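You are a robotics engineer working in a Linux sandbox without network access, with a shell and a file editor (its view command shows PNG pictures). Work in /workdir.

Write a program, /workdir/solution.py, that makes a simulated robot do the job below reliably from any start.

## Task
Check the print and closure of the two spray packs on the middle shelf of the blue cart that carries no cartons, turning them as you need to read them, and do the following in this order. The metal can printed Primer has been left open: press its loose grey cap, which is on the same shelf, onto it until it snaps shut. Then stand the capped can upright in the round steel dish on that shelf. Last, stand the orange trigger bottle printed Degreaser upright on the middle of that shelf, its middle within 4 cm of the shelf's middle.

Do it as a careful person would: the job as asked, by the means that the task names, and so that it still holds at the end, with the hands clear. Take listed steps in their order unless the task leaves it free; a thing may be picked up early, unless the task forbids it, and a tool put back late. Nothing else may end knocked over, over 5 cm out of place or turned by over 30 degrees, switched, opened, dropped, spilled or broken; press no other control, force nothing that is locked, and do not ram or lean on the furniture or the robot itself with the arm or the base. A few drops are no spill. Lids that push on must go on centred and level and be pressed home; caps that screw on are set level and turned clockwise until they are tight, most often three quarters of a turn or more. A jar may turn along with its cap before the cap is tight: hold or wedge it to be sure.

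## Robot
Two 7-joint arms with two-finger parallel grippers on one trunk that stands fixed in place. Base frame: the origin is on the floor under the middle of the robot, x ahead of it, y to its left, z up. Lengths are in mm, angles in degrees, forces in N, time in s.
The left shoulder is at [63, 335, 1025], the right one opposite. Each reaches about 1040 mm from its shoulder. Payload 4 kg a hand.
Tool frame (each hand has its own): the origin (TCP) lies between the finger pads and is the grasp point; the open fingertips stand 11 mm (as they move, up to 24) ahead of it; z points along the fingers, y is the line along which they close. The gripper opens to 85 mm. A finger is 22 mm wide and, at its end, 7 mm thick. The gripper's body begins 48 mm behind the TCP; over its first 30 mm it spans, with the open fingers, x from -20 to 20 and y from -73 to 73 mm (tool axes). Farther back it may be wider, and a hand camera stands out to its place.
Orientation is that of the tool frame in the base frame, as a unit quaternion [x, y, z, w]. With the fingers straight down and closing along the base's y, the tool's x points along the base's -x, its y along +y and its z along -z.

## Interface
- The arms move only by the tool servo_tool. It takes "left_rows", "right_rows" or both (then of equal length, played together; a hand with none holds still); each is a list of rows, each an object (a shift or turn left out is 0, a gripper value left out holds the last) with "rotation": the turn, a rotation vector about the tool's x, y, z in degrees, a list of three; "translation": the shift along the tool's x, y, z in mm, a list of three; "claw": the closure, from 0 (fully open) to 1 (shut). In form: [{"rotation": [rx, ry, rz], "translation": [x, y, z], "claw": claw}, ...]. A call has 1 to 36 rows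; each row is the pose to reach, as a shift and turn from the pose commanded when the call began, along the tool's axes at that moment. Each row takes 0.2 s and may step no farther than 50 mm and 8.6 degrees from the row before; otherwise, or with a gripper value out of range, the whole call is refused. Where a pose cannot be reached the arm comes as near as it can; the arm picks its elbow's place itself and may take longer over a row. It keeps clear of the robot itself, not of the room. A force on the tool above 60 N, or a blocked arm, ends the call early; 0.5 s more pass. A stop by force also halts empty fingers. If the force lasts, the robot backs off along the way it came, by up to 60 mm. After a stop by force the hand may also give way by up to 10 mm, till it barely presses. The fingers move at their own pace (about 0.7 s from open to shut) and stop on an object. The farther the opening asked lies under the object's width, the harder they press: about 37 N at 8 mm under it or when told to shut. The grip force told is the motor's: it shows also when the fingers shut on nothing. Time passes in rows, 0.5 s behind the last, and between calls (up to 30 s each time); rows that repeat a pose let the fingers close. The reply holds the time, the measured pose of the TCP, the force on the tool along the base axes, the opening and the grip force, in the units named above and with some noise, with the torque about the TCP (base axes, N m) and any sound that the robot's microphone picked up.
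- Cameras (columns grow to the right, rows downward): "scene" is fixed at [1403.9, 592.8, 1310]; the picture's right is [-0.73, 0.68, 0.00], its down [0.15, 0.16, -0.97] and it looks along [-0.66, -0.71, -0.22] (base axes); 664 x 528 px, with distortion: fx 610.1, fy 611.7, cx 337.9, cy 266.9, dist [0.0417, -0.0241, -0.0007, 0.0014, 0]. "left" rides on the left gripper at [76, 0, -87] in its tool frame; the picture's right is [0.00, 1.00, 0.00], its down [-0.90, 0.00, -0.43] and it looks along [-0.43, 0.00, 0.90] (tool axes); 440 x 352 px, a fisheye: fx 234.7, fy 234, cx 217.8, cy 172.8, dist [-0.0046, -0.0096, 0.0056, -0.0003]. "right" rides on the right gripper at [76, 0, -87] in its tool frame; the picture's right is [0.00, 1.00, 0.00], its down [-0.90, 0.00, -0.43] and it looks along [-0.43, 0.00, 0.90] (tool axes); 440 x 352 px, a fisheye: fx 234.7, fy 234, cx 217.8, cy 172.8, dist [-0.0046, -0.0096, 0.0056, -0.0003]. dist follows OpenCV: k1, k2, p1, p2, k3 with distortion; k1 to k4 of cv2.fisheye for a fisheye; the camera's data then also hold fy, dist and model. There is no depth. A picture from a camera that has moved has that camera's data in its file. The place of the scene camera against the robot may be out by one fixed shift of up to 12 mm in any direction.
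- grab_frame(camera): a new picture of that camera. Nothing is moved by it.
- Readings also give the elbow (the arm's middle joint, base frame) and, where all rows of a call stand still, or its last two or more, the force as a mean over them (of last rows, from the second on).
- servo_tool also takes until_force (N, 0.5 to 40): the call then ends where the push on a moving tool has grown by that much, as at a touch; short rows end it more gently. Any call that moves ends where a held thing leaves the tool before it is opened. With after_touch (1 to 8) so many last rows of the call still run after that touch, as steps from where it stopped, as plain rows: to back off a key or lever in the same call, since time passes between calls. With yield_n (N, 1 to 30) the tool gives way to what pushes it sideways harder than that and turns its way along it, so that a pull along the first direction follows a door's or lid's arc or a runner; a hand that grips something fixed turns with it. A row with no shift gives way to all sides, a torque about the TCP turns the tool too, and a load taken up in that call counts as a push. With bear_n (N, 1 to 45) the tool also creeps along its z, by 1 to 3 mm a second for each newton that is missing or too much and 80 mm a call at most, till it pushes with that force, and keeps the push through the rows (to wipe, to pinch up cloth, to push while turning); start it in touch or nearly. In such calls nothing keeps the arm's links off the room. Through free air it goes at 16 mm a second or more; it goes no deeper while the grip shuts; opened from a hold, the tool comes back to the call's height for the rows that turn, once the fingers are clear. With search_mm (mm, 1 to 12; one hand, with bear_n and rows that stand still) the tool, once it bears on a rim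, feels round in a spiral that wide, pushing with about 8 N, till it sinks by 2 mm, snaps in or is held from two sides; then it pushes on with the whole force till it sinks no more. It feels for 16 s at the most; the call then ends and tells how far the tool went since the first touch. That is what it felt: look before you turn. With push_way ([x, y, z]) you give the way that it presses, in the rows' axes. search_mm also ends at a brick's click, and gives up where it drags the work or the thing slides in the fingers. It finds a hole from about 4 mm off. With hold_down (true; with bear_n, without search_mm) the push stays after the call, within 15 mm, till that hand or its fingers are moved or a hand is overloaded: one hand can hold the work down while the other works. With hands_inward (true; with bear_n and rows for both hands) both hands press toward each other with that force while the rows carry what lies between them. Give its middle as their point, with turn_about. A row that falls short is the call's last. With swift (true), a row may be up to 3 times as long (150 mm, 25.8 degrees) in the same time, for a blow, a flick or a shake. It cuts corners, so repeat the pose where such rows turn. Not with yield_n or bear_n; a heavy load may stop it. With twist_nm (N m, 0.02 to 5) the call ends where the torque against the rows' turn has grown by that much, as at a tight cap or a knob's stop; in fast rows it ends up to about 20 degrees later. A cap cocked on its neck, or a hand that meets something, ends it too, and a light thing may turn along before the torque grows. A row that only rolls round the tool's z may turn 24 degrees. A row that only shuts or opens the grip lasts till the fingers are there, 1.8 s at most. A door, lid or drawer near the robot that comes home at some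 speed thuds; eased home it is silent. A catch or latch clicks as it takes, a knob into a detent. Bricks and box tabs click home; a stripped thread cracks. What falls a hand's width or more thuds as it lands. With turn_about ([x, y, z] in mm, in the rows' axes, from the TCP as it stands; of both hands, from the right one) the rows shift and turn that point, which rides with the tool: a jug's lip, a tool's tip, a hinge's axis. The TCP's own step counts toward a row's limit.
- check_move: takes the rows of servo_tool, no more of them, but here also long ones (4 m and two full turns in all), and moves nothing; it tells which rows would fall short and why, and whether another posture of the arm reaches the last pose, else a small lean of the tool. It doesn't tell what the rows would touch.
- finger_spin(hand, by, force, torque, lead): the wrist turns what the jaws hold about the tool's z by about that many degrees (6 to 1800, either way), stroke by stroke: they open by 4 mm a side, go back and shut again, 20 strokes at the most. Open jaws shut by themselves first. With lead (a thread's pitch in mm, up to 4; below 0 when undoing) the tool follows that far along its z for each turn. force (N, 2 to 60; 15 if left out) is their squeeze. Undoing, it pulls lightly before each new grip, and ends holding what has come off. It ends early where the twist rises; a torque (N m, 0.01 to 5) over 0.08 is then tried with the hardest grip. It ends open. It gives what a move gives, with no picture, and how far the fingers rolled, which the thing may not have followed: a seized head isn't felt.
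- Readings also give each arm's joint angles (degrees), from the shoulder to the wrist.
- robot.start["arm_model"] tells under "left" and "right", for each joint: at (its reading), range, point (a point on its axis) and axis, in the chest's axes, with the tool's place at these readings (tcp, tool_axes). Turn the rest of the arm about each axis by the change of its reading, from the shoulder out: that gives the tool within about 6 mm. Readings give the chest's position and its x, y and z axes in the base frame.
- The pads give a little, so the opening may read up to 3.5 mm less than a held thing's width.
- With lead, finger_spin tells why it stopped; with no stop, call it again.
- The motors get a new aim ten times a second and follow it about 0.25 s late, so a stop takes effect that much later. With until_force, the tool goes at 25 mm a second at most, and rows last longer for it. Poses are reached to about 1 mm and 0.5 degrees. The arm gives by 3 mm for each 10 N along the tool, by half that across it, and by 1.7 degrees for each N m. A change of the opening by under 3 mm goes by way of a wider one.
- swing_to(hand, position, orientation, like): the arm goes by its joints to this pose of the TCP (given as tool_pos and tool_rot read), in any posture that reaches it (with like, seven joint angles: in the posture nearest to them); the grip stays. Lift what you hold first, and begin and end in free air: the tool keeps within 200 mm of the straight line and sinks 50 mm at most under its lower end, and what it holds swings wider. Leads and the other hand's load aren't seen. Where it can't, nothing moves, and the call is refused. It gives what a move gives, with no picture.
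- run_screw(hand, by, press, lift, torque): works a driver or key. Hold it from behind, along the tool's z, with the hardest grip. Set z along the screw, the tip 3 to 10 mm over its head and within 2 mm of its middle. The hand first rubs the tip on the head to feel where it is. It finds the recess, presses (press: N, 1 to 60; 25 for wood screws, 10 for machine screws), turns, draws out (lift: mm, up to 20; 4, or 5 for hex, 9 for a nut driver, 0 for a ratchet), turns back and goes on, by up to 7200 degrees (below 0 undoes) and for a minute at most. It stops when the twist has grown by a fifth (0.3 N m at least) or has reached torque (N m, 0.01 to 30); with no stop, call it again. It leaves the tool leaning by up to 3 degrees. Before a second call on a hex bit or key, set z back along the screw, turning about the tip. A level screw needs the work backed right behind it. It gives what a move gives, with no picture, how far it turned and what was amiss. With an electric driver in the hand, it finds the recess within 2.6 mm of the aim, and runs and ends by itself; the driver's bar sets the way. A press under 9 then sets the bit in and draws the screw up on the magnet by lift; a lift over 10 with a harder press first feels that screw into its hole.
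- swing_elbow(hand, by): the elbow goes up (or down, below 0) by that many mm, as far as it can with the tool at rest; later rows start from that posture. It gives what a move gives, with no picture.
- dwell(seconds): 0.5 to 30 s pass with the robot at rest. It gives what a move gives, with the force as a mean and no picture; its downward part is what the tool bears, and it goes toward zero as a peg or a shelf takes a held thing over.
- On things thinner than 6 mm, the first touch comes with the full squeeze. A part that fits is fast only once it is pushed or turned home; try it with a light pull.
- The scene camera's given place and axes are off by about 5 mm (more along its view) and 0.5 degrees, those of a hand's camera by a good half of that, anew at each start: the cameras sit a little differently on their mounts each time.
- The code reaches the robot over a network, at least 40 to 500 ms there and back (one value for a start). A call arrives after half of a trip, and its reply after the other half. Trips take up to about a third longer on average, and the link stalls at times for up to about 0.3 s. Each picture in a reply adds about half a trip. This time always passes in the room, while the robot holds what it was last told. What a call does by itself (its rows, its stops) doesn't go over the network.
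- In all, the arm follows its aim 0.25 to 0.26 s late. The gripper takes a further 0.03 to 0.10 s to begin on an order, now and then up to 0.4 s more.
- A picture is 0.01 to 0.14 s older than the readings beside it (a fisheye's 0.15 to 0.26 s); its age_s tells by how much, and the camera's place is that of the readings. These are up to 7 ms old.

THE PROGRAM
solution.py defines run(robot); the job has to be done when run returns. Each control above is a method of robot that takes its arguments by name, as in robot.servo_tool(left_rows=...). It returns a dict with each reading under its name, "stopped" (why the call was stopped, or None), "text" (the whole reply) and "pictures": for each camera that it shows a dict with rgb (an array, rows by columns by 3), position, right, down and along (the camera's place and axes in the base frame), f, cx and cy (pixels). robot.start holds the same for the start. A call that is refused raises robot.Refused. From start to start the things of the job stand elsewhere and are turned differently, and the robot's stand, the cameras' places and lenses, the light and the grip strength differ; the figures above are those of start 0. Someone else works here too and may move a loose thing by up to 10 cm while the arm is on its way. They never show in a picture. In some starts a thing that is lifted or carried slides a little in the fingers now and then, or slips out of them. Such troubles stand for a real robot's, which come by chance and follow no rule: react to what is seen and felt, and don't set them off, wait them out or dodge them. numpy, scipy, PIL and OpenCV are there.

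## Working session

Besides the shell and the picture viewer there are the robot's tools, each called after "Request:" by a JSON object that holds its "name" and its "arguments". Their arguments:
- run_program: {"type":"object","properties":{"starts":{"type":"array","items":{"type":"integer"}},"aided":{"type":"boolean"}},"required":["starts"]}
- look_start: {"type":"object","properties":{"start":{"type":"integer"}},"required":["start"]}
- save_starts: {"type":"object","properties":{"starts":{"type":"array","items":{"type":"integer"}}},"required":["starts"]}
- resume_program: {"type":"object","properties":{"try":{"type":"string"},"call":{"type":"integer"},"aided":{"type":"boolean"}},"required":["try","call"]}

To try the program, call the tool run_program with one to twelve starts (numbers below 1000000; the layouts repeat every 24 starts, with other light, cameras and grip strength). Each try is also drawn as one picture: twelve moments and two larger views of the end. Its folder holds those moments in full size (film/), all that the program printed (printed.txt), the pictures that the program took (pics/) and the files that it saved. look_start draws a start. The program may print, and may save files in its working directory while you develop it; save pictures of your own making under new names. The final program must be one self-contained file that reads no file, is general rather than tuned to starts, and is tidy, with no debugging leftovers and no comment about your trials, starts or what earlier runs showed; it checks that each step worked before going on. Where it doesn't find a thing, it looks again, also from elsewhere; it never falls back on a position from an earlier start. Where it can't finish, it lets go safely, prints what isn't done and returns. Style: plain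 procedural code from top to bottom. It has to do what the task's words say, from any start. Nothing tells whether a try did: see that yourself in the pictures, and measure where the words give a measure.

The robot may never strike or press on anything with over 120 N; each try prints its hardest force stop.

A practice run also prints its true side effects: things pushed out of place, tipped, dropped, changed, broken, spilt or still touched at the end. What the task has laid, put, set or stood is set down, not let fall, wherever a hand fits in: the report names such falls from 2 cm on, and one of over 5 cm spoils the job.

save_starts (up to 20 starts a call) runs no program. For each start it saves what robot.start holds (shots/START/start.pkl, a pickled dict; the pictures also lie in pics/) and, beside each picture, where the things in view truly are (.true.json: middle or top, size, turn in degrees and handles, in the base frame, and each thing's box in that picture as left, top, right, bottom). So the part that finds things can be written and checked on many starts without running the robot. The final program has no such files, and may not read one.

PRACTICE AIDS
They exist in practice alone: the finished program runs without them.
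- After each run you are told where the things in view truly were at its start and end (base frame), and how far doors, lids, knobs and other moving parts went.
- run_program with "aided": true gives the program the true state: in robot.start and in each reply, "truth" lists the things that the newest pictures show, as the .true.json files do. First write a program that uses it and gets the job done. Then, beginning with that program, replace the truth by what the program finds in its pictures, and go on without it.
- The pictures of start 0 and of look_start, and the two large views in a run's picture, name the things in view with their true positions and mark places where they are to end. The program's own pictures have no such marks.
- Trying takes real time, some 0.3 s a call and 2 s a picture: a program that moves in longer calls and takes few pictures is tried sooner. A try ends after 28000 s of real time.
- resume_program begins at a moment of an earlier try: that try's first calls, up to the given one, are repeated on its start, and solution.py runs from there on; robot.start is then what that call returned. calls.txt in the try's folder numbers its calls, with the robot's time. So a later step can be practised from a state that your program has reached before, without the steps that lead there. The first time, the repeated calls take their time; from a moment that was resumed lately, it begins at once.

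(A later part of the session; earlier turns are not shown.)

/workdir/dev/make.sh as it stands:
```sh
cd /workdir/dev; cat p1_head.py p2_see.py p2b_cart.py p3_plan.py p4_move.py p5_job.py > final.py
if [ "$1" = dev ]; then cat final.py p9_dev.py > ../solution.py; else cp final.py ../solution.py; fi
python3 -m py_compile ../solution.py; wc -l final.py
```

```bash
cd /workdir/dev; cat p4_move.py p5_job.py p9_dev.py
```

```text
# ---------------------------------------------------------------- moving

def note(job, reply):
    job.readings.update(reply)
    heard = str(reply.get("heard"))
    job.snapped = "snap" in heard or job.snapped and "pop" not in heard
    return reply


def reading(job, name):
    return job.readings[job.hand + "_" + name]


def tool_pose(job):
    return np.array(reading(job, "tool_pos"), float), Rotation.from_quat(reading(job, "tool_rot")).as_matrix()


def as_spot(pose):
    position, axes = pose
    return np.r_[position, np.degrees(np.arctan2(axes[1, 2], axes[0, 2])), -np.degrees(np.arcsin(axes[2, 2]))]


def servo(job, rows, **options):
    return note(job, job.robot.servo_tool(**{job.hand + "_rows": rows}, **options))


def glide(job, corners, step=20, **options):
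    """Move in straight lines through the corners; tells why the move ended early, if it did."""
    spots = between([as_spot(job.aim), *corners, corners[-1]], step, 5)
    for part in np.array_split(spots, len(spots) // 36 + 1):
        position, axes = job.aim
        turns = Rotation.from_matrix(axes.T @ spot_axes(part)).as_rotvec(degrees=True)
        rows = [{"translation": shift.tolist(), "rotation": turn.tolist()}
                for shift, turn in zip((part[:, :3] - position) @ axes, turns)]
        stopped = servo(job, rows, **options)["stopped"]
        job.aim = part[-1, :3], spot_axes(part[-1])
        if stopped or np.linalg.norm(tool_pose(job)[0] - job.aim[0]) > 16:
            job.aim = tool_pose(job)
            return stopped or "out of reach"
    return None


def move(job, corners, step=20, **options):
    stopped = glide(job, corners, step, **options)
    if stopped:
        raise Trouble("a move ended early: " + stopped)


def at_height(job, spot):
    """The spot at the height that the hand is told to keep now."""
    return np.r_[spot[:2], job.aim[0][2], spot[3:]]


def settle(job, spot, slack=1.2):
    """Take out what the arm's give has left between the TCP and the spot."""
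    for _ in range(3):
        if np.linalg.norm(as_spot(tool_pose(job)) - spot) < slack:
            return
        job.aim = tool_pose(job)
        move(job, [spot])


def set_opening(job, opening):
    if abs(reading(job, "opening") - opening) > 3:
        servo(job, [{"claw": 1 - opening / 85}] * 2)


def swing(job, spot):
    orientation = Rotation.from_matrix(spot_axes(spot)).as_quat()
    reply = note(job, job.robot.swing_to(hand=job.hand, position=spot[:3].tolist(), orientation=orientation.tolist(),
                                         like=joint_angles(job.hand, spot).tolist()))
    job.aim = tool_pose(job)
    if reply["stopped"]:
        raise Trouble("a swing ended early: " + reply["stopped"])


def rest_spot(hand, bearing):
    """The arm folded up above the carts' height, pointing that way."""
    return np.r_[turn_z(bearing) @ [410, 0, 1340] + [60, 335 * SIDE[hand], 0], bearing, -5]


def cart_spot(job, x, y, z, yaw, pitch):
    return np.r_[placed(np.array([[x, y, z]], float), job.carts[0])[0], job.carts[0][3] + yaw, pitch]


def look_spots(job):
    """Spots from which the hand camera sees the whole shelf, turned so that the arm has room."""
    spots = []
    for y, yaw in ((0, 0), (120, -15), (-120, 15)):
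        turned = [cart_spot(job, -330, y, 1045, yaw + turn, 25) for turn in (0, 8, -8, 16, -16)]
        spots.append(min(turned, key=lambda spot: gap_cost(reach_gaps(job.hand, spot[None]))))
    return spots


def facing_cart(job):
    x, y = look_spots(job)[0][:2] - [60, 335 * SIDE[job.hand]]
    return rest_spot(job.hand, np.degrees(np.arctan2(y, x)))


def use_hand(job, hand):
    """Put the working arm aside and bring this one in front of the shelf."""
    if hand == job.hand:
        return
    if job.at_cart:
        travel(job, look_spots(job)[0])
    job.at_cart = False
    swing(job, facing_cart(job))
    swing(job, rest_spot(job.hand, 60 * SIDE[job.hand]))
    job.hand = hand
    swing(job, facing_cart(job))
    swing(job, look_spots(job)[0])
    job.at_cart = True


# ---------------------------------------------------------------- planning

def gap_cost(gaps):
    """0 with ample room everywhere, infinite with none somewhere."""
    return np.inf if gaps.min() < 0 else (np.maximum(24 - gaps, 0) ** 3).sum() / 24


def obstacles(job, skip):
    return [(BODIES[name], place) for name, place in job.things.items() if name not in skip]


def all_gaps(job, hand, spots, points, skip=()):
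    return np.r_[reach_gaps(hand, spots), room_gaps(swept(points, spots), job.carts, obstacles(job, skip))]


def crowding(job, hand, spots, points, skip=()):
    """The cost of taking points that ride with the tool through the spots."""
    return gap_cost(all_gaps(job, hand, spots, points, skip))


def grip_spot(place, yaw, grip, hold=None):
    """Where the TCP is when it takes a thing that stands at the place, or has it there in that hold."""
    offset = [grip.ahead, 0, -grip.height] if hold is None else hold[:3]
    return np.r_[place[:3] - turn_z(yaw) @ offset, yaw, grip.pitch]


def held_place(job):
    spot = as_spot(tool_pose(job))
    return np.r_[spot[:3] + turn_z(spot[3]) @ job.hold[:3], spot[3] + job.hold[3]]


def approach_cost(job, hand, spot, grip, skip=()):
    """The cost of reaching the spot along the fingers; a stretched arm counts too, as it lifts poorly."""
    spots = np.linspace(backed(spot, STAND_OFF), spot, 5)
    stretch = max(arm_links(hand, spots)[0].max() - 620, 0)
    return crowding(job, hand, spots, hand_points(85), skip) + 5 * stretch


def stance(job, hand, name, places, grips, skip=()):
    """The roomiest way (cost, place, yaw) for a hand to hold the thing at one of the places, the first preferred."""
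    ways = []
    for place in places:
        lifted = placed(body_points(BODIES[name]), place + [0, 0, grips[0].lift, 0])
        own = gap_cost(room_gaps(lifted, job.carts, obstacles(job, (name, *skip)))) + 6 * apart(place, places[0])
        for turn in range(-48, 49, 6):
            yaw = job.carts[0][3] + turn
            cost = own + turn ** 2 / 30
            for grip in grips:
                if cost < min([way[0] for way in ways], default=np.inf):
                    cost += approach_cost(job, hand, grip_spot(place, yaw, grip), grip, skip)
            ways.append((cost, place, yaw))
    return min(ways, key=lambda way: way[0])


def free_way(job, goal):
    """Corners of a way to the goal around everything known, drawing the hand back where that gives more room."""
    points = hand_points(reading(job, "opening"))
    if job.held:
        position, axes = tool_pose(job)
        points = np.r_[points, (placed(body_points(BODIES[job.held]), held_place(job)) - position) @ axes]
    start = as_spot(job.aim)
    already_near = np.minimum(all_gaps(job, job.hand, start[None], points, [job.held]) - 2, 0)
    best, route = np.inf, None
    for out, back in itertools.product((0, 50, 110, 190), repeat=2):
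        if out + back < best:
            corners = [spot - np.r_[turn_z(spot[3])[:, 0] * distance, 0, 0]
                       for spot, distance in ((start, out), (goal, back)) if distance] + [goal]
            gaps = all_gaps(job, job.hand, between([start, *corners], 18, 5), points, [job.held])
            cost = gap_cost(gaps - already_near) + out + back
            if cost < best:
                best, route = cost, corners
    if route is None:
        raise Trouble("there is no free way")
    return route


def travel(job, goal, step=22):
    move(job, free_way(job, goal), step)

# ---------------------------------------------------------------- looking

def hand_view(job, picture):
    """A hand camera's picture, with the camera's place corrected and the gripper left out."""
    position, axes = tool_pose(job)
    if job.hand not in job.shifts:
        job.shifts[job.hand] = camera_shift(make_view(picture), position, axes)[0]
    view = make_view(picture, axes @ job.shifts[job.hand])
    for box in hand_boxes(reading(job, "opening"))[:5]:
        cover(view, np.minimum(box_points(box, 20), [12, np.inf, np.inf]) @ axes.T + position)
    return view


def take_view(job):
    if job.held:
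        job.things[job.held] = held_place(job)
    return hand_view(job, note(job, job.robot.grab_frame(camera=job.hand))["pictures"][job.hand])


def without(job, view, names):
    """The view with these things left out."""
    view = dict(view, free=view["free"].copy())
    for name in names:
        for cylinder in BODIES[name]:
            cover(view, placed(body_points([cylinder]), job.things[name]))
    return view


def apart(a, b):
    return np.linalg.norm(a[..., :2] - b[:2], axis=-1)


def clear_view(job, view, name, place):
    """The view without what stands in front of the place."""
    return without(job, view, [other for other, at in job.things.items() if other not in (name, "dish")
                               and apart(at, view["eye"]) < apart(place, view["eye"]) + 20])


def in_sight(job, view, name):
    place = job.things[name]
    pixels = project(view, placed(body_points(BODIES[name]), place))
    return sample(clear_view(job, view, name, place)["free"], pixels[None]).mean() > 0.7


def fit_near(job, view, name, place):
    return fit_standing(clear_view(job, view, name, place), name, place)


def search(job, view, name):
    """The best fit of a standing thing anywhere on the shelf where the other things leave room for it."""
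    others = [other for other in job.things if other != name]
    feet = placed(grid(np.arange(-190, 195, 10), np.arange(-205, 210, 10), [SHELF_Z]), job.carts[0])
    for other in others:
        distance = apart(feet, job.things[other])
        in_dish = (distance < 20) & ("dish" in (name, other))
        feet[in_dish & (other == "dish"), 2] += DISH_FLOOR
        feet = feet[in_dish | (distance > BODIES[name][0][1] + BODIES[other][0][1] - 10)]
    rest = without(job, view, others)
    places = [np.c_[feet, np.full(len(feet), yaw)] for yaw in (range(0, 360, 60) if name == "bottle" else [0])]
    scores = np.concatenate([thing_match(rest, name, part, 5) for part in places])
    places = np.concatenate(places)
    guesses = []
    for _ in range(4):
        guesses.append(places[scores.argmax()])
        scores[np.linalg.norm((places - guesses[-1]) * [1, 1, 0, 0.2], axis=1) < 25] = 0
    place, score = fit_near(job, view, name, fit_thing(rest, name, guesses, steps=(5, 2.5, 1.2))[0])
    return place, score * (np.abs((place[:3] - job.carts[0][:3]) @ turn_z(job.carts[0][3]))[:2].max() < 215)


def find(job, view, name):
    """Note where the thing stands, where it was or else anywhere on the shelf; tells whether it was seen."""
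    place, score = fit_near(job, view, name, job.things[name]) if name in job.things else (None, 0)
    if score < SEEN[name] or apart(place, job.things[name]) > 14:
        place, score = search(job, view, name)
    if score >= SEEN[name]:
        job.things[name] = place
    return score >= SEEN[name]


def look(job, wanted=None):
    """Bring the places of the standing things up to date."""
    view = take_view(job)
    names = [name for name in job.things if name == wanted or name != job.held and in_sight(job, view, name)]
    seen = [name for name in names if find(job, view, name)]
    if wanted and wanted not in seen:
        raise Trouble(f"the {wanted} is not where it was")


def survey(job):
    """Find the cart and everything on its shelf, from more than one side if need be."""
    missing = ["can", "bottle", "dish", "cap"]
    for index, spot in enumerate(look_spots(job)):
        if index and crowding(job, job.hand, spot[None], hand_points(85)) == np.inf:
            continue
        travel(job, spot)
        set_opening(job, 85)
        view = take_view(job)
        cart, score = fit_cart(view, job.carts[0])
        if index == 0 and score >= SEEN["cart"]:
            job.carts[0] = cart
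        for name in list(missing):
            if name in missing and find(job, view, name):
                missing.remove(name)
                if name == "can":
                    opened, capped = (outline_match(view, shape, job.things["can"][None], 0.5)[0]
                                      for shape in ("open can", "capped can"))
                    job.capped = job.snapped or capped > opened - 0.07
                    if job.capped and "cap" in missing:
                        missing.remove("cap")
                        job.things.pop("cap", None)
        if not missing:
            return
    raise Trouble("not found standing on the shelf: " + ", ".join(missing))


# ---------------------------------------------------------------- picking up and putting down

def is_holding(job):
    return reading(job, "opening") > job.grip.width - 8 and reading(job, "grip_force") > 4


def fit_held(view, name, place, spot):
    """Where a thing held at the spot is: at the place, unless it fits clearly better lower or farther out."""
    depth = 0 if name == "cap" else 1
    lowest = max(SHELF_Z - 8, spot[2] - max(top for *_, top in BODIES[name]))
    slides = grid(np.unique(depth * np.arange(-15, 28, 3)), [0], np.arange(6, min(lowest - place[2], 0), -2))
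    places = place + np.c_[slides @ turn_z(-spot[3]), np.zeros(len(slides))]
    guesses = place, places[thing_match(view, name, places, 1.8).argmax()]
    same, slid = (fit_thing(view, name, [guess], (depth, depth, 1)) for guess in guesses)
    return slid if slid[1] > same[1] + 0.08 else same


def check_hold(job):
    """Measure how the thing sits in the fingers; tells whether it has kept its place there."""
    firm, before = is_holding(job), job.hold
    if not firm:
        set_opening(job, job.grip.width - 11)
    if not is_holding(job):
        raise Trouble(f"the {job.held} has slipped out")
    place, score = fit_held(take_view(job), job.held, held_place(job), as_spot(job.aim))
    if score < SEEN_CLOSE:
        raise Trouble(f"the {job.held} does not sit right in the fingers")
    take_hold(job, place)
    return firm and abs(job.hold[2] - before[2]) < 5


def take_hold(job, place):
    spot = as_spot(tool_pose(job))
    job.hold = np.r_[(place[:3] - spot[:3]) @ turn_z(spot[3]) * [1, 0, 1], place[3] - spot[3]]


def line_up(job, name, grip, place_of, onward=None):
    """Bring the hand that also suits what comes after in front of the thing and look at it; tells the yaw."""
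    for _ in range(4):
        ways = {hand: stance(job, hand, name, [place_of(job)], [grip]) for hand in SIDE}
        costs = {hand: ways[hand][0] + 200 * (hand != job.hand) + (stance(job, hand, name, *onward)[0] if onward else 0)
                 for hand in SIDE}
        hand = min(costs, key=costs.get)
        if costs[hand] == np.inf:
            raise Trouble(f"there is no room to handle the {name}")
        _, place, yaw = ways[hand]
        use_hand(job, hand)
        travel(job, backed(grip_spot(place, yaw, grip), STAND_OFF))
        look(job, name)
        spot = grip_spot(place_of(job), yaw, grip)
        if apart(place_of(job), place) < 12 and approach_cost(job, hand, spot, grip) < np.inf:
            return yaw
    raise Trouble(f"the {name} does not stay in place")


def take(job, name, grip, place_of, onward=None):
    """Bring the fingers around the thing, looking again on the way, and shut them."""
    yaw = line_up(job, name, grip, place_of, onward)
    job.grip = grip
    for distance in (42, 0):
        spot = backed(grip_spot(place_of(job), yaw, grip), distance)
        move(job, [spot], 5, until_force=4)
        settle(job, spot)
        place, score = fit_near(job, take_view(job), name, job.things[name])
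        if score < SEEN_CLOSE or apart(place, job.things[name]) > 10:
            raise Trouble(f"the {name} is not where it was")
        job.things[name] = place
    set_opening(job, grip.width - 11)
    if not is_holding(job):
        raise Trouble(f"the fingers missed the {name}")
    job.origin = place_of(job)
    take_hold(job, job.origin)


def place_below(job):
    place = held_place(job)
    place[2] = SHELF_Z + DISH_FLOOR * (apart(place, job.things["dish"]) < 25)
    return place


def is_over_mat(job):
    """Whether the held thing could be set down right where it is."""
    points = placed(body_points(BODIES[job.held]), place_below(job) + [0, 0, 4, 0])
    return room_gaps(points, job.carts, obstacles(job, [job.held])).min() > 3


def lift(job):
    """Raise the held thing to its carrying height, making up for any slide.

    At full stretch the shoulder may only take the weight; the bottle then skims the mat.
    """
    for _ in range(4):
        if -job.hold[2] > job.grip.top and is_over_mat(job):
            raise Trouble(f"the {job.held} has slid too far through the fingers")
        short = SHELF_Z + job.grip.lift - job.aim[0][2] - job.hold[2]
        if short < 5:
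            return
        spot = raised(as_spot(job.aim), short)
        if crowding(job, job.hand, spot[None], hand_points(85), [job.held]) == np.inf:
            break
        move(job, [spot], 7)
        check_hold(job)
    raise Trouble(f"the {job.held} does not come up")


def carry(job, goal):
    """Take the held thing to over the goal in short stages, checking the hold after each."""
    way = free_way(job, at_height(job, goal))
    for stage in between([as_spot(job.aim), *way], 40, 12):
        for _ in range(5):
            stopped = glide(job, [at_height(job, stage)], 8, until_force=3.5)
            check_hold(job)
            lift(job)
            if not stopped:
                break
        else:
            raise Trouble(f"the {job.held} meets something on its way")


def pick_up(job, name, grip, *onward):
    take(job, name, grip, lambda job: job.things[name], onward)
    job.held = name
    lift(job)


def let_go(job):
    """Open the fingers and draw them straight back."""
    if job.held:
        job.things[job.held] = place_below(job)
    set_opening(job, 85)
    job.aim = tool_pose(job)
    job.held = job.grip = None
    glide(job, [backed(as_spot(job.aim), STAND_OFF)], 7)


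def put_down(job, places, grips):
    """Carry the held thing to one of the places, lower it until it stands and let go."""
    cost, place, yaw = stance(job, job.hand, job.held, places, grips, [job.held])
    if cost == np.inf:
        raise Trouble(f"there is no room to put the {job.held} down")
    carry(job, grip_spot(place, yaw, job.grip, job.hold))
    for _ in range(3):
        spot = grip_spot(place, yaw, job.grip, job.hold)
        touched = glide(job, [at_height(job, spot), raised(spot, -12)], 2.5, until_force=2.5)
        check_hold(job)
        if touched and abs(held_place(job)[2] - place[2]) < 6:
            let_go(job)
            return
    raise Trouble(f"the {job.held} did not come to stand where it should")


def recover(job):
    """After trouble: set down what is held, right below or else where it came from, and free the hand."""
    if job.held and is_holding(job) and not is_over_mat(job):
        try:
            lift(job)
            carry(job, grip_spot(job.origin, as_spot(job.aim)[3], job.grip, job.hold))
        except Trouble as trouble:
            print("Trouble:", trouble)
    if job.held and is_holding(job):
        spot = grip_spot(place_below(job), as_spot(job.aim)[3], job.grip, job.hold)
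        glide(job, [raised(spot, -12)], 3, until_force=2.5)
    if job.grip:
        let_go(job)


# ---------------------------------------------------------------- the job

def front_places(job):
    """Places along the shelf's front rail, where a level hand can get down to the cap; the nearest first."""
    feet = placed(grid([-184], np.arange(-160, 161, 20), [SHELF_Z]), job.carts[0])
    return [np.r_[foot, 0] for foot in feet[np.argsort(apart(feet, job.things["cap"]))]]


def cap_seat(job):
    return job.things["can"] + [0, 0, CAP_SEAT, 0]


def dish_floor(job):
    return job.things["dish"] + [0, 0, DISH_FLOOR, 0]


def shelf_middle(job):
    """The shelf's middle, and places close around it in case something stands in the way."""
    feet = [(0, 0, SHELF_Z)] + [turn_z(angle) @ [18, 0, SHELF_Z] for angle in range(0, 360, 45)]
    return [np.r_[foot, job.things["bottle"][3]] for foot in placed(np.array(feet), job.carts[0])]


def press_home(job, over):
    """Lower the gripped cap onto the can and press until it snaps; if it sits off centre, shift it and try again."""
    down = (spot_axes(over).T @ [0, 0, -1]).tolist()
    for shift in (0, 4, -4, 8):
        spot = backed(over, -shift)
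        glide(job, [np.r_[job.aim[0][:2], spot[2:]], spot], 4, until_force=4)
        settle(job, spot)
        if not glide(job, [raised(spot, -24)], 2, until_force=3) or not is_holding(job):
            break
        servo(job, [{}] * 10, bear_n=float(np.clip(reading(job, "grip_force"), 18, 26)), push_way=down)
        servo(job, [{}] * 10, bear_n=1, push_way=down)
        job.aim = tool_pose(job)
        if job.snapped:
            break
        over = raised(at_height(job, over), 9)
    let_go(job)
    job.things.pop("cap", None)
    if not job.snapped:
        raise Trouble("the cap did not snap")


def cap_the_can(job):
    """There is no headroom to press the cap on with a tilted hand, so it is first brought to the front."""
    if min(stance(job, hand, "cap", [job.things["cap"]], [CAP_LEVEL])[0] for hand in SIDE) > 2500:
        pick_up(job, "cap", CAP_FROM_ABOVE, front_places(job), [CAP_LEVEL, CAP_FROM_ABOVE], ["cap"])
        put_down(job, front_places(job), [CAP_LEVEL, CAP_FROM_ABOVE])
    line_up(job, "can", CAN_GRIP, lambda job: job.things["can"])
    seat = cap_seat(job)
    pick_up(job, "cap", CAP_LEVEL, [seat], [CAP_LEVEL], ["cap", "can"])
    if apart(cap_seat(job), seat) > 16:
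        raise Trouble("the can is not where it was")
    cost, _, yaw = stance(job, job.hand, "cap", [seat], [CAP_LEVEL], ["cap", "can"])
    start, seated = as_spot(job.aim), grip_spot(seat, yaw, CAP_LEVEL, job.hold)
    # The hand tilts back to keep its camera under the top shelf while the cap clears the nozzle.
    across = np.r_[raised(seated, 42)[:4], -10]
    way = [np.r_[start[:2], across[2], start[3], across[4]], across, raised(seated, 12)]
    if cost + crowding(job, job.hand, between([start, *way], 18, 5), hand_points(85), ["cap", "can"]) == np.inf:
        raise Trouble("there is no room to bring the cap over the can")
    move(job, way[:1], 16)
    check_hold(job)
    lift(job)
    for index in (1, 2):
        if glide(job, [way[index]], 5, until_force=3):
            move(job, way[index - 1::-1], 10)
            raise Trouble("the cap met something on its way onto the can")
    press_home(job, way[2])


def press_loose_cap(job):
    take(job, "can", CAP_LEVEL, cap_seat)
    press_home(job, raised(as_spot(job.aim), 2))


def stand_can_in_dish(job):
    pick_up(job, "can", CAN_GRIP, [dish_floor(job)], [CAN_GRIP], ["can"])
    look(job)
    put_down(job, [dish_floor(job)], [CAN_GRIP])


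def centre_bottle(job):
    pick_up(job, "bottle", BOTTLE_GRIP, shelf_middle(job), [BOTTLE_GRIP], ["bottle"])
    look(job)
    put_down(job, shelf_middle(job), [BOTTLE_GRIP])


def steps_left(job):
    """What the last survey shows is still to be done, in order."""
    things = job.things
    steps = []
    if not (job.capped and job.snapped):
        steps.append(("press the cap onto the can", press_loose_cap if job.capped else cap_the_can))
    if "can" not in things or "dish" not in things or apart(things["can"], things["dish"]) > 20:
        steps.append(("stand the can in the dish", stand_can_in_dish))
    if "bottle" not in things or apart(things["bottle"], job.carts[0]) > 28:
        steps.append(("stand the bottle on the middle of the shelf", centre_bottle))
    return steps


def face_the_cart(job):
    """Find the cart that carries no cartons and bring the better placed hand in front of it."""
    views = [make_view(job.robot.grab_frame(camera="scene")["pictures"]["scene"])]
    for bearing in (None, 0, 30):
        for job.hand in SIDE:
            if bearing is not None:
                swing(job, np.r_[rest_spot(job.hand, bearing * SIDE[job.hand])[:4], 35])
            views.append(take_view(job))
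        job.carts = sorted(find_carts(views), key=lambda cart: carton_share(views, cart))
        if job.carts and carton_share(views, job.carts[0]) < 0.2:
            break
    else:
        raise Trouble("there is no blue cart without cartons in view")
    middle = cart_spot(job, 0, 50, 1036, 0, 4)[None]
    job.hand, worker = sorted(SIDE, key=lambda hand: reach_gaps(hand, middle)[0])
    use_hand(job, worker)


def run(robot):
    job = SimpleNamespace(robot=robot, readings=dict(robot.start), shifts={}, carts=[], things={}, hand=None, aim=None,
                          at_cart=False, grip=None, held=None, hold=None, origin=None, capped=False, snapped=False)
    for _ in range(16):
        try:
            if not job.at_cart:
                face_the_cart(job)
            survey(job)
            steps = steps_left(job)
            if not steps:
                print("Done: the can is capped and stands in the dish, the bottle stands on the middle of the shelf.")
                return
            words, step = steps[0]
            print("Next:", words)
            step(job)
        except (Trouble, robot.Refused) as trouble:
            print("Trouble:", trouble)
            recover(job)
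    print("Not done:", "; ".join(words for words, _ in steps_left(job)))


# ================= DEV HARNESS
import pickle, time, traceback, sys
np.set_printoptions(suppress=True, linewidth=250, precision=1)
_LOG = open('log.txt', 'w'); _SHOTS = []; _J = []; _T = {}
def _log(*a): print(*a, file=_LOG, flush=True)
def _cf(p):
    j = _J[0]
    if not j.carts: return np.array(p)
    c = _T.get('cart', j.carts[0]); q = np.array(p, float); q[:3] = (q[:3] - c[:3]) @ turn_z(c[3])
    if len(q) == 5: q[3] -= c[3]
    return q
def _truth(r):
    T = {t['name']: t for t in r.get('truth', [])}; out = {}
    f = lambda t: np.array([*t['centre'][:2], t['foot_top_z'][0], 0., t.get('tilt', 0)])
    if 'left blue cart middle shelf' in T: _T['cart'] = np.array([*T['left blue cart middle shelf']['top'][:2], 0, -10.])
    for n, k in (('cap', 'lid'), ('can', 'spray can'), ('dish', 'steel parts dish'), ('bottle', 'degreaser bottle')):
        if k in T: out[n] = f(T[k])
    if 'bottle' in out:
        b = out['bottle']; b[3] = T['degreaser bottle']['yaw'] + 180; b[:2] -= 8.3 * turn_z(b[3])[:2, 0]
    for n, p in out.items():
        if n not in _T or np.abs(p - _T[n])[[0, 1, 2, 4]].max() > 2.5 and (n != (_J and _J[0].held) or p[4] > 2.5):
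            _log('      TRUE', n, _cf(p[:3]) if _J else p[:3], 'yaw', p[3], 'tilt', p[4])
        _T[n] = p
    _T['now'] = out
class _Robot:
    def __init__(s, r): s.r = r; s.start = r.start; s.Refused = r.Refused; _truth(r.start); s.n = 0
    def __getattr__(s, name):
        def call(**kw):
            r = getattr(s.r, name)(**kw); s.n += 1; j = _J[0]
            if name == 'grab_frame':
                _truth(r); _SHOTS.append(dict(pictures=r['pictures'], truth=r.get('truth'), pose=tool_pose(j), opening=reading(j, 'opening'), shift=j.shifts.get(j.hand), held=j.held, things=dict(j.things), carts=list(j.carts), by=sys._getframe(2).f_code.co_name, call=s.n))
                _log('   pic', len(_SHOTS) - 1, 'call', s.n)
            else:
                h = j.hand; pose = np.array(r[h + '_tool_pos']), Rotation.from_quat(r[h + '_tool_rot']).as_matrix()
                who = [f.name for f in traceback.extract_stack()[:-1] if f.name not in ('servo', 'glide', 'move', 'run', 'call', 'wrapped', '_run')][-2:]
                _log(s.n, 't%.0f' % r['clock'], h[0], '/'.join(who), _cf(as_spot(pose)), 'F', np.array(r[h + '_force']), 'o', r[h + '_opening'], r[h + '_grip_force'], 'q', np.round(r[h + '_joint angles']).astype(int), (r['stopped'] or '')[:150],
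                     {k: v for k, v in r.items() if not k.startswith(('left_', 'right_', 'chest', 'clock', 'text', 'stopped', 'truth', 'pictures')) and 'joints allow' not in k} or '')
                _truth(r)
            return r
        return call
def _wrap(name, after):
    fn = globals()[name]
    def wrapped(*a, **k):
        t = time.process_time(); out = fn(*a, **k); after(out, time.process_time() - t, *a, **k); return out
    globals()[name] = wrapped
def _err(name, place):
    t = _T.get('now', {}).get(name)
    return '' if t is None else 'err %s' % np.r_[(place[:3] - t[:3]) @ turn_z(-10.), (place[3] - t[3] + 180) % 360 - 180 if name == 'bottle' else 0]
_wrap('fit_near', lambda o, t, job, view, name, place: _log('      fit', name, _cf(o[0]), '%.2f' % o[1], _err(name, o[0])))
_wrap('search', lambda o, t, job, view, name: _log('      ^search %.1fs' % t))
_wrap('stance', lambda o, t, job, hand, name, *a: _log('      stance', hand, name, '%.0f' % o[0], _cf(o[1]), 'yaw %.0f' % (o[2] - job.carts[0][3]), '%.1fs' % t))
_wrap('fit_cart', lambda o, t, *a: _log('      cart', o[0], '%.2f' % o[1]))
_wrap('take_hold', lambda o, t, job, place: _log('      hold', job.hold, _err(job.held, held_place(job))))
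_wrap('fit_thing', lambda o, t, view, name, guess, scales=(1, 1, 0), steps=(): _log('      inhand %.2f' % o[1]) if scales[2] else None)
_wrap('face_the_cart', lambda *a: None)
_ftc = face_the_cart
def face_the_cart(job): _J.append(job); job.hand = job.hand or 'left'; _ftc(job)
_print = print
def print(*a, **k):
    if 'file' not in k: _print('>>>', *a, file=_LOG)
    _print(*a, **k)
_run = run
def run(robot):
    try: _run(_Robot(robot))
    except Exception: _log(traceback.format_exc()); _print(traceback.format_exc()[-600:])
    finally: pickle.dump(_SHOTS, open('shots.pkl', 'wb'))
```

```bash
cd /workdir; sh dev/make.sh dev; cat dev/st.py; cat dev/lg.sh; ls runs | tail -12
```

```text
1033 final.py
import re,glob,sys,numpy as np,collections
np.set_printoptions(suppress=True,linewidth=200,precision=1)
D=collections.defaultdict(list)
for pat in sys.argv[1:]:
  for f in sorted(glob.glob(f'../runs/{pat}*/log.txt')):
    last='';step='';sc=None;o=85;prevhold=None
    for l in open(f):
        if l.startswith('>>> Next'): step=l.split()[2]+l.split()[4]
        m=re.match(r'\d+ t\d+ (\w) (\S+) .* o (\S+) ',l)
        if m: last=m[2]; o=float(m[3])
        m=re.match(r'\s+inhand (\S+)',l)
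        if m: sc=float(m[1])
        m=re.match(r'\s+hold \[([^\]]*)\] err \[([^\]]*)\]',l)
        if m:
            h=np.array(m[1].split(),float)
            if sc is not None:
                D[('hold',step,last)].append(np.r_[sc*100,np.array(m[2].split(),float)])
                if np.abs(h-prevhold)[:3].max()>5: print('slide',f[8:20],step,last,(h-prevhold))
            prevhold=h; sc=None
        m=re.match(r'\s+fit (\w+) \[[^\]]*\] (\S+) err \[([^\]]*)\]',l)
        if m and (last.startswith('survey') or (m[1] in step and 'close_in' in last) or m[1]=='can' and last=='cap_the_can/travel' or m[1]=='dish' and step=='standcan'):
            D[('fit '+m[1],step if not last.startswith('survey') else '',last)].append(np.r_[float(m[2])*100,np.array(m[3].split(),float)])
for k,v in sorted(D.items()):
    v=np.array(v); print(*k,len(v),'score',np.percentile(v[:,0],[0,10,50]),'err lo',np.percentile(v[:,1:],2,axis=0),'hi',np.percentile(v[:,1:],98,axis=0))
# usage: lg.sh RUN PATTERN N  : N lines after the first match
f=/workdir/runs/$1/log.txt
n=$(grep -n -m1 "$2" $f | cut -d: -f1)
sed -n "${n},$((n+$3))p" $f | cut -c1-${4:-200}
021_start53
021_start55
021_start57
021_start60
021_start62
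021_start65
022_start48
022_start50
022_start53
022_start55
022_start60
022_start65
```

Request:
{"name": "run_program", "arguments": {"starts": [25,42,46,48,55,60,65,50,53,71,75,80], "aided": true}}

```text
start 25: the program ran to its end; ended at 187 s after 97 calls; force stops 0; side effects: none; picture: runs/023_start25/film.png
truly, at the start (base frame, mm): spray can middle [737.0, 1.0, 974.0], turned -90.0 degrees; dish top [765.0, -136.0, 899.0], turned -90.0 degrees; degreaser bottle middle [920.0, 126.0, 997.0], turned -90.0 degrees; left blue cart middle shelf top [885.0, -24.0, 885.0], turned -100.0 degrees
truly, at the end (base frame, mm): spray can middle [764.0, -137.0, 988.0], turned -91.0 degrees; dish top [765.0, -136.0, 899.0], turned -90.0 degrees; degreaser bottle middle [892.0, -4.0, 997.0], turned -127.0 degrees; left blue cart middle shelf top [885.0, -24.0, 885.0], turned -100.0 degrees; lid middle [764.0, -137.0, 1072.0], turned -91.0 degrees; steel parts dish middle [765.0, -136.0, 906.0], turned -90.0 degrees; degreaser bottle trigger middle [911.0, 21.0, 1065.0], turned to -0.0 degrees (shut 0.0, open 20.0); left blue cart middle [885.0, -24.0, 702.0], turned -100.0 degrees
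truly, parts that move: degreaser bottle trigger turns from 0 (shut) to 20 (open) degrees: -0 at the start, -0 to -0 on the way, -0 at the end
Next: press the cap onto the can
Next: stand the can in the dish
Next: stand the bottle on the middle of the shelf
Done: the can is capped and stands in the dish, the bottle stands on the middle of the shelf.

start 42: the program ran to its end; ended at 312 s after 128 calls; force stops 0; side effects: none; picture: runs/023_start42/film.png
truly, at the start (base frame, mm): spray can middle [636.0, 83.0, 974.0], turned -90.0 degrees; dish top [664.0, -53.0, 899.0], turned -90.0 degrees; degreaser bottle middle [819.0, 209.0, 997.0], turned -90.0 degrees; left blue cart middle shelf top [784.0, 58.0, 885.0], turned -100.0 degrees; lid middle [649.0, 200.0, 911.0], turned -90.0 degrees; steel parts dish middle [664.0, -53.0, 906.0], turned -90.0 degrees
truly, at the end (base frame, mm): spray can middle [665.0, -53.0, 988.0], turned -90.0 degrees; dish top [664.0, -54.0, 899.0], turned -90.0 degrees; degreaser bottle middle [819.0, 209.0, 997.0], turned -90.0 degrees; left blue cart middle shelf top [784.0, 58.0, 885.0], turned -100.0 degrees; lid middle [665.0, -53.0, 1072.0], turned -82.0 degrees; steel parts dish middle [664.0, -54.0, 906.0], turned -90.0 degrees; degreaser bottle trigger middle [819.0, 239.0, 1065.0], turned to -0.0 degrees (shut 0.0, open 20.0); left blue cart middle [784.0, 58.0, 702.0], turned -100.0 degrees
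truly, parts that move: degreaser bottle trigger turns from 0 (shut) to 20 (open) degrees: -0 at the start, -0 to -0 on the way, -0 at the end
Next: press the cap onto the can
Trouble: a move ended early: stopped in row 7 (right hand): the held thing left the tool; the commanded pose is now the measured one
Next: press the cap onto the can
Next: stand the can in the dish
Next: stand the bottle on the middle of the shelf
Trouble: there is no free way
Next: stand the bottle on the middle of the shelf
Trouble: there is no free way
Next: stand the bottle on the middle of the shelf
Trouble: there is no free way
Next: stand the bottle on the middle of the shelf
Trouble: there is no free way
Next: stand the bottle on the middle of the shelf
Trouble: there is no free way
Next: stand the bottle on the middle of the shelf
Trouble: there is no free way
Next: stand the bottle on the middle of the shelf
Trouble: there is no free way
Next: stand the bottle on the middle of the shelf
Trouble: there is no free way
Next: stand the bottle on the middle of the shelf
Trouble: there is no free way
Next: stand the bottle on the middle of the shelf
Trouble: there is no free way
Next: stand the bottle on the middle of the shelf
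Trouble: there is no free way
Next: stand the bottle on the middle of the shelf
Trouble: there is no free way
Next: stand the bottle on the middle of the shelf
Trouble: there is no free way
Not done: stand the bottle on the middle of the shelf

start 46: the program ran to its end; ended at 197 s after 108 calls; force stops 0; side effects: none; picture: runs/023_start46/film.png
truly, at the start (base frame, mm): spray can middle [787.0, -96.0, 974.0], turned -90.0 degrees; dish top [815.0, -233.0, 899.0], turned -90.0 degrees; degreaser bottle middle [970.0, 29.0, 997.0], turned -90.0 degrees; left blue cart middle shelf top [935.0, -121.0, 885.0], turned -100.0 degrees
truly, at the end (base frame, mm): spray can middle [815.0, -233.0, 988.0], turned -96.0 degrees; dish top [815.0, -233.0, 899.0], turned -90.0 degrees; degreaser bottle middle [936.0, -116.0, 997.0], turned -131.0 degrees; left blue cart middle shelf top [935.0, -121.0, 885.0], turned -100.0 degrees; lid middle [815.0, -233.0, 1072.0], turned -96.0 degrees; steel parts dish middle [815.0, -233.0, 906.0], turned -90.0 degrees; degreaser bottle trigger middle [956.0, -93.0, 1065.0], turned to -0.0 degrees (shut 0.0, open 20.0); left blue cart middle [935.0, -121.0, 702.0], turned -100.0 degrees
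truly, parts that move: degreaser bottle trigger turns from 0 (shut) to 20 (open) degrees: -0 at the start, -0 to -0 on the way, -0 at the end
Next: press the cap onto the can
Next: stand the can in the dish
Next: stand the bottle on the middle of the shelf
Done: the can is capped and stands in the dish, the bottle stands on the middle of the shelf.

start 48: the program ran to its end; ended at 185 s after 99 calls; force stops 0; side effects: none; picture: runs/023_start48/film.png
truly, at the start (base frame, mm): spray can middle [736.0, -17.0, 974.0], turned -90.0 degrees; dish top [764.0, -154.0, 899.0], turned -90.0 degrees; degreaser bottle middle [919.0, 108.0, 997.0], turned -90.0 degrees; left blue cart middle shelf top [884.0, -42.0, 885.0], turned -100.0 degrees
truly, at the end (base frame, mm): spray can middle [765.0, -153.0, 988.0], turned -96.0 degrees; dish top [764.0, -154.0, 899.0], turned -90.0 degrees; degreaser bottle middle [893.0, -18.0, 997.0], turned -127.0 degrees; left blue cart middle shelf top [884.0, -42.0, 885.0], turned -100.0 degrees; lid middle [765.0, -153.0, 1072.0], turned -95.0 degrees; steel parts dish middle [764.0, -154.0, 906.0], turned -90.0 degrees; degreaser bottle trigger middle [911.0, 6.0, 1065.0], turned to -0.0 degrees (shut 0.0, open 20.0); left blue cart middle [884.0, -42.0, 702.0], turned -100.0 degrees
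truly, parts that move: degreaser bottle trigger turns from 0 (shut) to 20 (open) degrees: -0 at the start, -0 to -0 on the way, -0 at the end
Next: press the cap onto the can
Next: stand the can in the dish
Next: stand the bottle on the middle of the shelf
Done: the can is capped and stands in the dish, the bottle stands on the middle of the shelf.

start 55: the program ran to its end; ended at 208 s after 107 calls; force stops 0; side effects: none; picture: runs/023_start55/film.png
truly, at the start (base frame, mm): spray can middle [666.0, -17.0, 974.0], turned -90.0 degrees; dish top [694.0, -153.0, 899.0], turned -90.0 degrees; degreaser bottle middle [849.0, 109.0, 997.0], turned -90.0 degrees; left blue cart middle shelf top [814.0, -42.0, 885.0], turned -100.0 degrees; lid middle [679.0, 100.0, 911.0], turned -90.0 degrees
truly, at the end (base frame, mm): spray can middle [697.0, -152.0, 988.0], turned -96.0 degrees; dish top [694.0, -153.0, 899.0], turned -90.0 degrees; degreaser bottle middle [825.0, -16.0, 997.0], turned -132.0 degrees; left blue cart middle shelf top [814.0, -42.0, 885.0], turned -100.0 degrees; lid middle [697.0, -152.0, 1072.0], turned -95.0 degrees; steel parts dish middle [694.0, -153.0, 906.0], turned -90.0 degrees; degreaser bottle trigger middle [846.0, 7.0, 1065.0], turned to -0.0 degrees (shut 0.0, open 20.0); left blue cart middle [814.0, -42.0, 702.0], turned -100.0 degrees
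truly, parts that move: degreaser bottle trigger turns from 0 (shut) to 20 (open) degrees: -0 at the start, -0 to -0 on the way, -0 at the end
Next: press the cap onto the can
Next: stand the can in the dish
Next: stand the bottle on the middle of the shelf
Done: the can is capped and stands in the dish, the bottle stands on the middle of the shelf.

start 60: the program ran to its end; ended at 231 s after 101 calls; force stops 0; side effects: none; picture: runs/023_start60/film.png
truly, at the start (base frame, mm): spray can middle [787.0, -160.0, 974.0], turned -90.0 degrees; dish top [815.0, -297.0, 899.0], turned -90.0 degrees; degreaser bottle middle [970.0, -35.0, 997.0], turned -90.0 degrees; left blue cart middle shelf top [935.0, -185.0, 885.0], turned -100.0 degrees
truly, at the end (base frame, mm): spray can middle [814.0, -295.0, 988.0], turned -97.0 degrees; dish top [815.0, -297.0, 899.0], turned -90.0 degrees; degreaser bottle middle [930.0, -176.0, 997.0], turned -126.0 degrees; left blue cart middle shelf top [935.0, -185.0, 885.0], turned -100.0 degrees; lid middle [814.0, -295.0, 1072.0], turned -91.0 degrees; steel parts dish middle [815.0, -297.0, 906.0], turned -90.0 degrees; degreaser bottle trigger middle [947.0, -151.0, 1065.0], turned to -0.0 degrees (shut 0.0, open 20.0); left blue cart middle [935.0, -185.0, 702.0], turned -100.0 degrees
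truly, parts that move: degreaser bottle trigger turns from 0 (shut) to 20 (open) degrees: -0 at the start, -0 to -0 on the way, -0 at the end
Next: press the cap onto the can
Next: stand the can in the dish
Next: stand the bottle on the middle of the shelf
Done: the can is capped and stands in the dish, the bottle stands on the middle of the shelf.

start 65: the program ran to its end; ended at 189 s after 101 calls; force stops 0; side effects: none; picture: runs/023_start65/film.png
truly, at the start (base frame, mm): spray can middle [787.0, 133.0, 974.0], turned -90.0 degrees; dish top [815.0, -4.0, 899.0], turned -90.0 degrees; degreaser bottle middle [970.0, 258.0, 997.0], turned -90.0 degrees; left blue cart middle shelf top [935.0, 108.0, 885.0], turned -100.0 degrees
truly, at the end (base frame, mm): spray can middle [815.0, -1.0, 988.0], turned -96.0 degrees; dish top [815.0, -4.0, 899.0], turned -90.0 degrees; degreaser bottle middle [939.0, 137.0, 997.0], turned -107.0 degrees; left blue cart middle shelf top [935.0, 108.0, 885.0], turned -100.0 degrees; lid middle [815.0, -1.0, 1072.0], turned -95.0 degrees; steel parts dish middle [815.0, -4.0, 906.0], turned -90.0 degrees; degreaser bottle trigger middle [948.0, 166.0, 1065.0], turned to -0.0 degrees (shut 0.0, open 20.0); left blue cart middle [935.0, 108.0, 702.0], turned -100.0 degrees
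truly, parts that move: degreaser bottle trigger turns from 0 (shut) to 20 (open) degrees: -0 at the start, -0 to -0 on the way, -0 at the end
Next: press the cap onto the can
Next: stand the can in the dish
Next: stand the bottle on the middle of the shelf
Done: the can is capped and stands in the dish, the bottle stands on the middle of the shelf.

start 50: the program ran to its end; ended at 274 s after 130 calls; force stops 0; side effects: none; picture: runs/023_start50/film.png
truly, at the start (base frame, mm): spray can middle [787.0, -89.0, 974.0], turned -90.0 degrees; dish top [815.0, -225.0, 899.0], turned -90.0 degrees; degreaser bottle middle [970.0, 37.0, 997.0], turned -90.0 degrees; left blue cart middle shelf top [935.0, -114.0, 885.0], turned -100.0 degrees
truly, at the end (base frame, mm): spray can middle [814.0, -225.0, 988.0], turned -89.0 degrees; dish top [815.0, -225.0, 899.0], turned -90.0 degrees; degreaser bottle middle [942.0, -106.0, 997.0], turned -126.0 degrees; left blue cart middle shelf top [935.0, -114.0, 885.0], turned -100.0 degrees; lid middle [814.0, -225.0, 1072.0], turned -87.0 degrees; steel parts dish middle [815.0, -225.0, 906.0], turned -90.0 degrees; degreaser bottle trigger middle [960.0, -81.0, 1065.0], turned to -0.0 degrees (shut 0.0, open 20.0); left blue cart middle [935.0, -114.0, 702.0], turned -100.0 degrees
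truly, parts that move: degreaser bottle trigger turns from 0 (shut) to 20 (open) degrees: -0 at the start, -0 to -0 on the way, -0 at the end
Next: press the cap onto the can
Trouble: the cap does not sit right in the fingers
Next: press the cap onto the can
Next: stand the can in the dish
Next: stand the bottle on the middle of the shelf
Trouble: a move ended early: out of reach
Next: stand the bottle on the middle of the shelf
Done: the can is capped and stands in the dish, the bottle stands on the middle of the shelf.

start 53: the program ran to its end; ended at 222 s after 120 calls; force stops 0; side effects: none; picture: runs/023_start53/film.png
truly, at the start (base frame, mm): spray can middle [822.0, -17.0, 974.0], turned -90.0 degrees; dish top [850.0, -154.0, 899.0], turned -90.0 degrees; degreaser bottle middle [1005.0, 108.0, 997.0], turned -90.0 degrees; left blue cart middle shelf top [970.0, -42.0, 885.0], turned -100.0 degrees
truly, at the end (base frame, mm): spray can middle [851.0, -154.0, 988.0], turned -107.0 degrees; dish top [850.0, -154.0, 899.0], turned -90.0 degrees; degreaser bottle middle [976.0, -17.0, 997.0], turned -105.0 degrees; left blue cart middle shelf top [970.0, -42.0, 885.0], turned -100.0 degrees; lid middle [851.0, -154.0, 1072.0], turned -106.0 degrees; steel parts dish middle [850.0, -154.0, 906.0], turned -90.0 degrees; degreaser bottle trigger middle [984.0, 13.0, 1065.0], turned to -0.0 degrees (shut 0.0, open 20.0); left blue cart middle [970.0, -42.0, 702.0], turned -100.0 degrees
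truly, parts that move: degreaser bottle trigger turns from 0 (shut) to 20 (open) degrees: -0 at the start, -0 to -0 on the way, -0 at the end
Next: press the cap onto the can
Next: stand the can in the dish
Next: stand the bottle on the middle of the shelf
Trouble: a move ended early: stopped in row 4 (left hand): the arm was blocked; the commanded pose is now the measured one
Next: stand the bottle on the middle of the shelf
Done: the can is capped and stands in the dish, the bottle stands on the middle of the shelf.

start 71: the program ran to its end; ended at 257 s after 148 calls; force stops 0; side effects: none; picture: runs/023_start71/film.png
truly, at the start (base frame, mm): spray can middle [775.0, -17.0, 974.0], turned -90.0 degrees; dish top [803.0, -153.0, 899.0], turned -90.0 degrees; degreaser bottle middle [958.0, 109.0, 997.0], turned -90.0 degrees; left blue cart middle shelf top [923.0, -42.0, 885.0], turned -100.0 degrees
truly, at the end (base frame, mm): spray can middle [804.0, -153.0, 988.0], turned -97.0 degrees; dish top [803.0, -153.0, 899.0], turned -90.0 degrees; degreaser bottle middle [916.0, -19.0, 997.0], turned -110.0 degrees; left blue cart middle shelf top [923.0, -42.0, 885.0], turned -100.0 degrees; lid middle [804.0, -153.0, 1072.0], turned -96.0 degrees; steel parts dish middle [803.0, -153.0, 906.0], turned -90.0 degrees; degreaser bottle trigger middle [927.0, 9.0, 1065.0], turned to -0.0 degrees (shut 0.0, open 20.0); left blue cart middle [923.0, -42.0, 702.0], turned -100.0 degrees
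truly, parts that move: degreaser bottle trigger turns from 0 (shut) to 20 (open) degrees: -0 at the start, -0 to -0 on the way, -0 at the end
Next: press the cap onto the can
Next: stand the can in the dish
Trouble: the can has slid too far through the fingers
Next: stand the can in the dish
Trouble: the can has slid too far through the fingers
Next: stand the can in the dish
Trouble: the can has slid too far through the fingers
Next: stand the can in the dish
Next: stand the bottle on the middle of the shelf
Done: the can is capped and stands in the dish, the bottle stands on the middle of the shelf.

start 75: the program ran to its end; ended at 183 s after 100 calls; force stops 0; side effects: none; picture: runs/023_start75/film.png
truly, at the start (base frame, mm): spray can middle [787.0, -200.0, 974.0], turned -90.0 degrees; dish top [815.0, -337.0, 899.0], turned -90.0 degrees; degreaser bottle middle [970.0, -75.0, 997.0], turned -90.0 degrees; left blue cart middle shelf top [935.0, -225.0, 885.0], turned -100.0 degrees
truly, at the end (base frame, mm): spray can middle [817.0, -335.0, 988.0], turned -89.0 degrees; dish top [815.0, -337.0, 899.0], turned -90.0 degrees; degreaser bottle middle [940.0, -220.0, 997.0], turned -132.0 degrees; left blue cart middle shelf top [935.0, -225.0, 885.0], turned -100.0 degrees; lid middle [817.0, -335.0, 1072.0], turned -88.0 degrees; steel parts dish middle [815.0, -337.0, 906.0], turned -90.0 degrees; degreaser bottle trigger middle [960.0, -197.0, 1065.0], turned to -0.0 degrees (shut 0.0, open 20.0); left blue cart middle [935.0, -225.0, 702.0], turned -100.0 degrees
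truly, parts that move: degreaser bottle trigger turns from 0 (shut) to 20 (open) degrees: -0 at the start, -0 to -0 on the way, -0 at the end
Next: press the cap onto the can
Next: stand the can in the dish
Next: stand the bottle on the middle of the shelf
Done: the can is capped and stands in the dish, the bottle stands on the middle of the shelf.

start 80: the program ran to its end; ended at 190 s after 106 calls; force stops 0; side effects: none; picture: runs/023_start80/film.png
truly, at the start (base frame, mm): spray can middle [687.0, -79.0, 974.0], turned -90.0 degrees; dish top [715.0, -216.0, 899.0], turned -90.0 degrees; degreaser bottle middle [870.0, 46.0, 997.0], turned -90.0 degrees; left blue cart middle shelf top [835.0, -104.0, 885.0], turned -100.0 degrees; lid middle [700.0, 38.0, 911.0], turned -90.0 degrees
truly, at the end (base frame, mm): spray can middle [715.0, -216.0, 988.0], turned -96.0 degrees; dish top [715.0, -216.0, 899.0], turned -90.0 degrees; degreaser bottle middle [842.0, -80.0, 997.0], turned -141.0 degrees; left blue cart middle shelf top [835.0, -104.0, 885.0], turned -100.0 degrees; lid middle [715.0, -216.0, 1072.0], turned -95.0 degrees; steel parts dish middle [715.0, -216.0, 906.0], turned -90.0 degrees; degreaser bottle trigger middle [866.0, -60.0, 1065.0], turned to -0.0 degrees (shut 0.0, open 20.0); left blue cart middle [835.0, -104.0, 702.0], turned -100.0 degrees
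truly, parts that move: degreaser bottle trigger turns from 0 (shut) to 20 (open) degrees: -0 at the start, -0 to -0 on the way, -0 at the end
Next: press the cap onto the can
Next: stand the can in the dish
Next: stand the bottle on the middle of the shelf
Done: the can is capped and stands in the dish, the bottle stands on the middle of the shelf.
```

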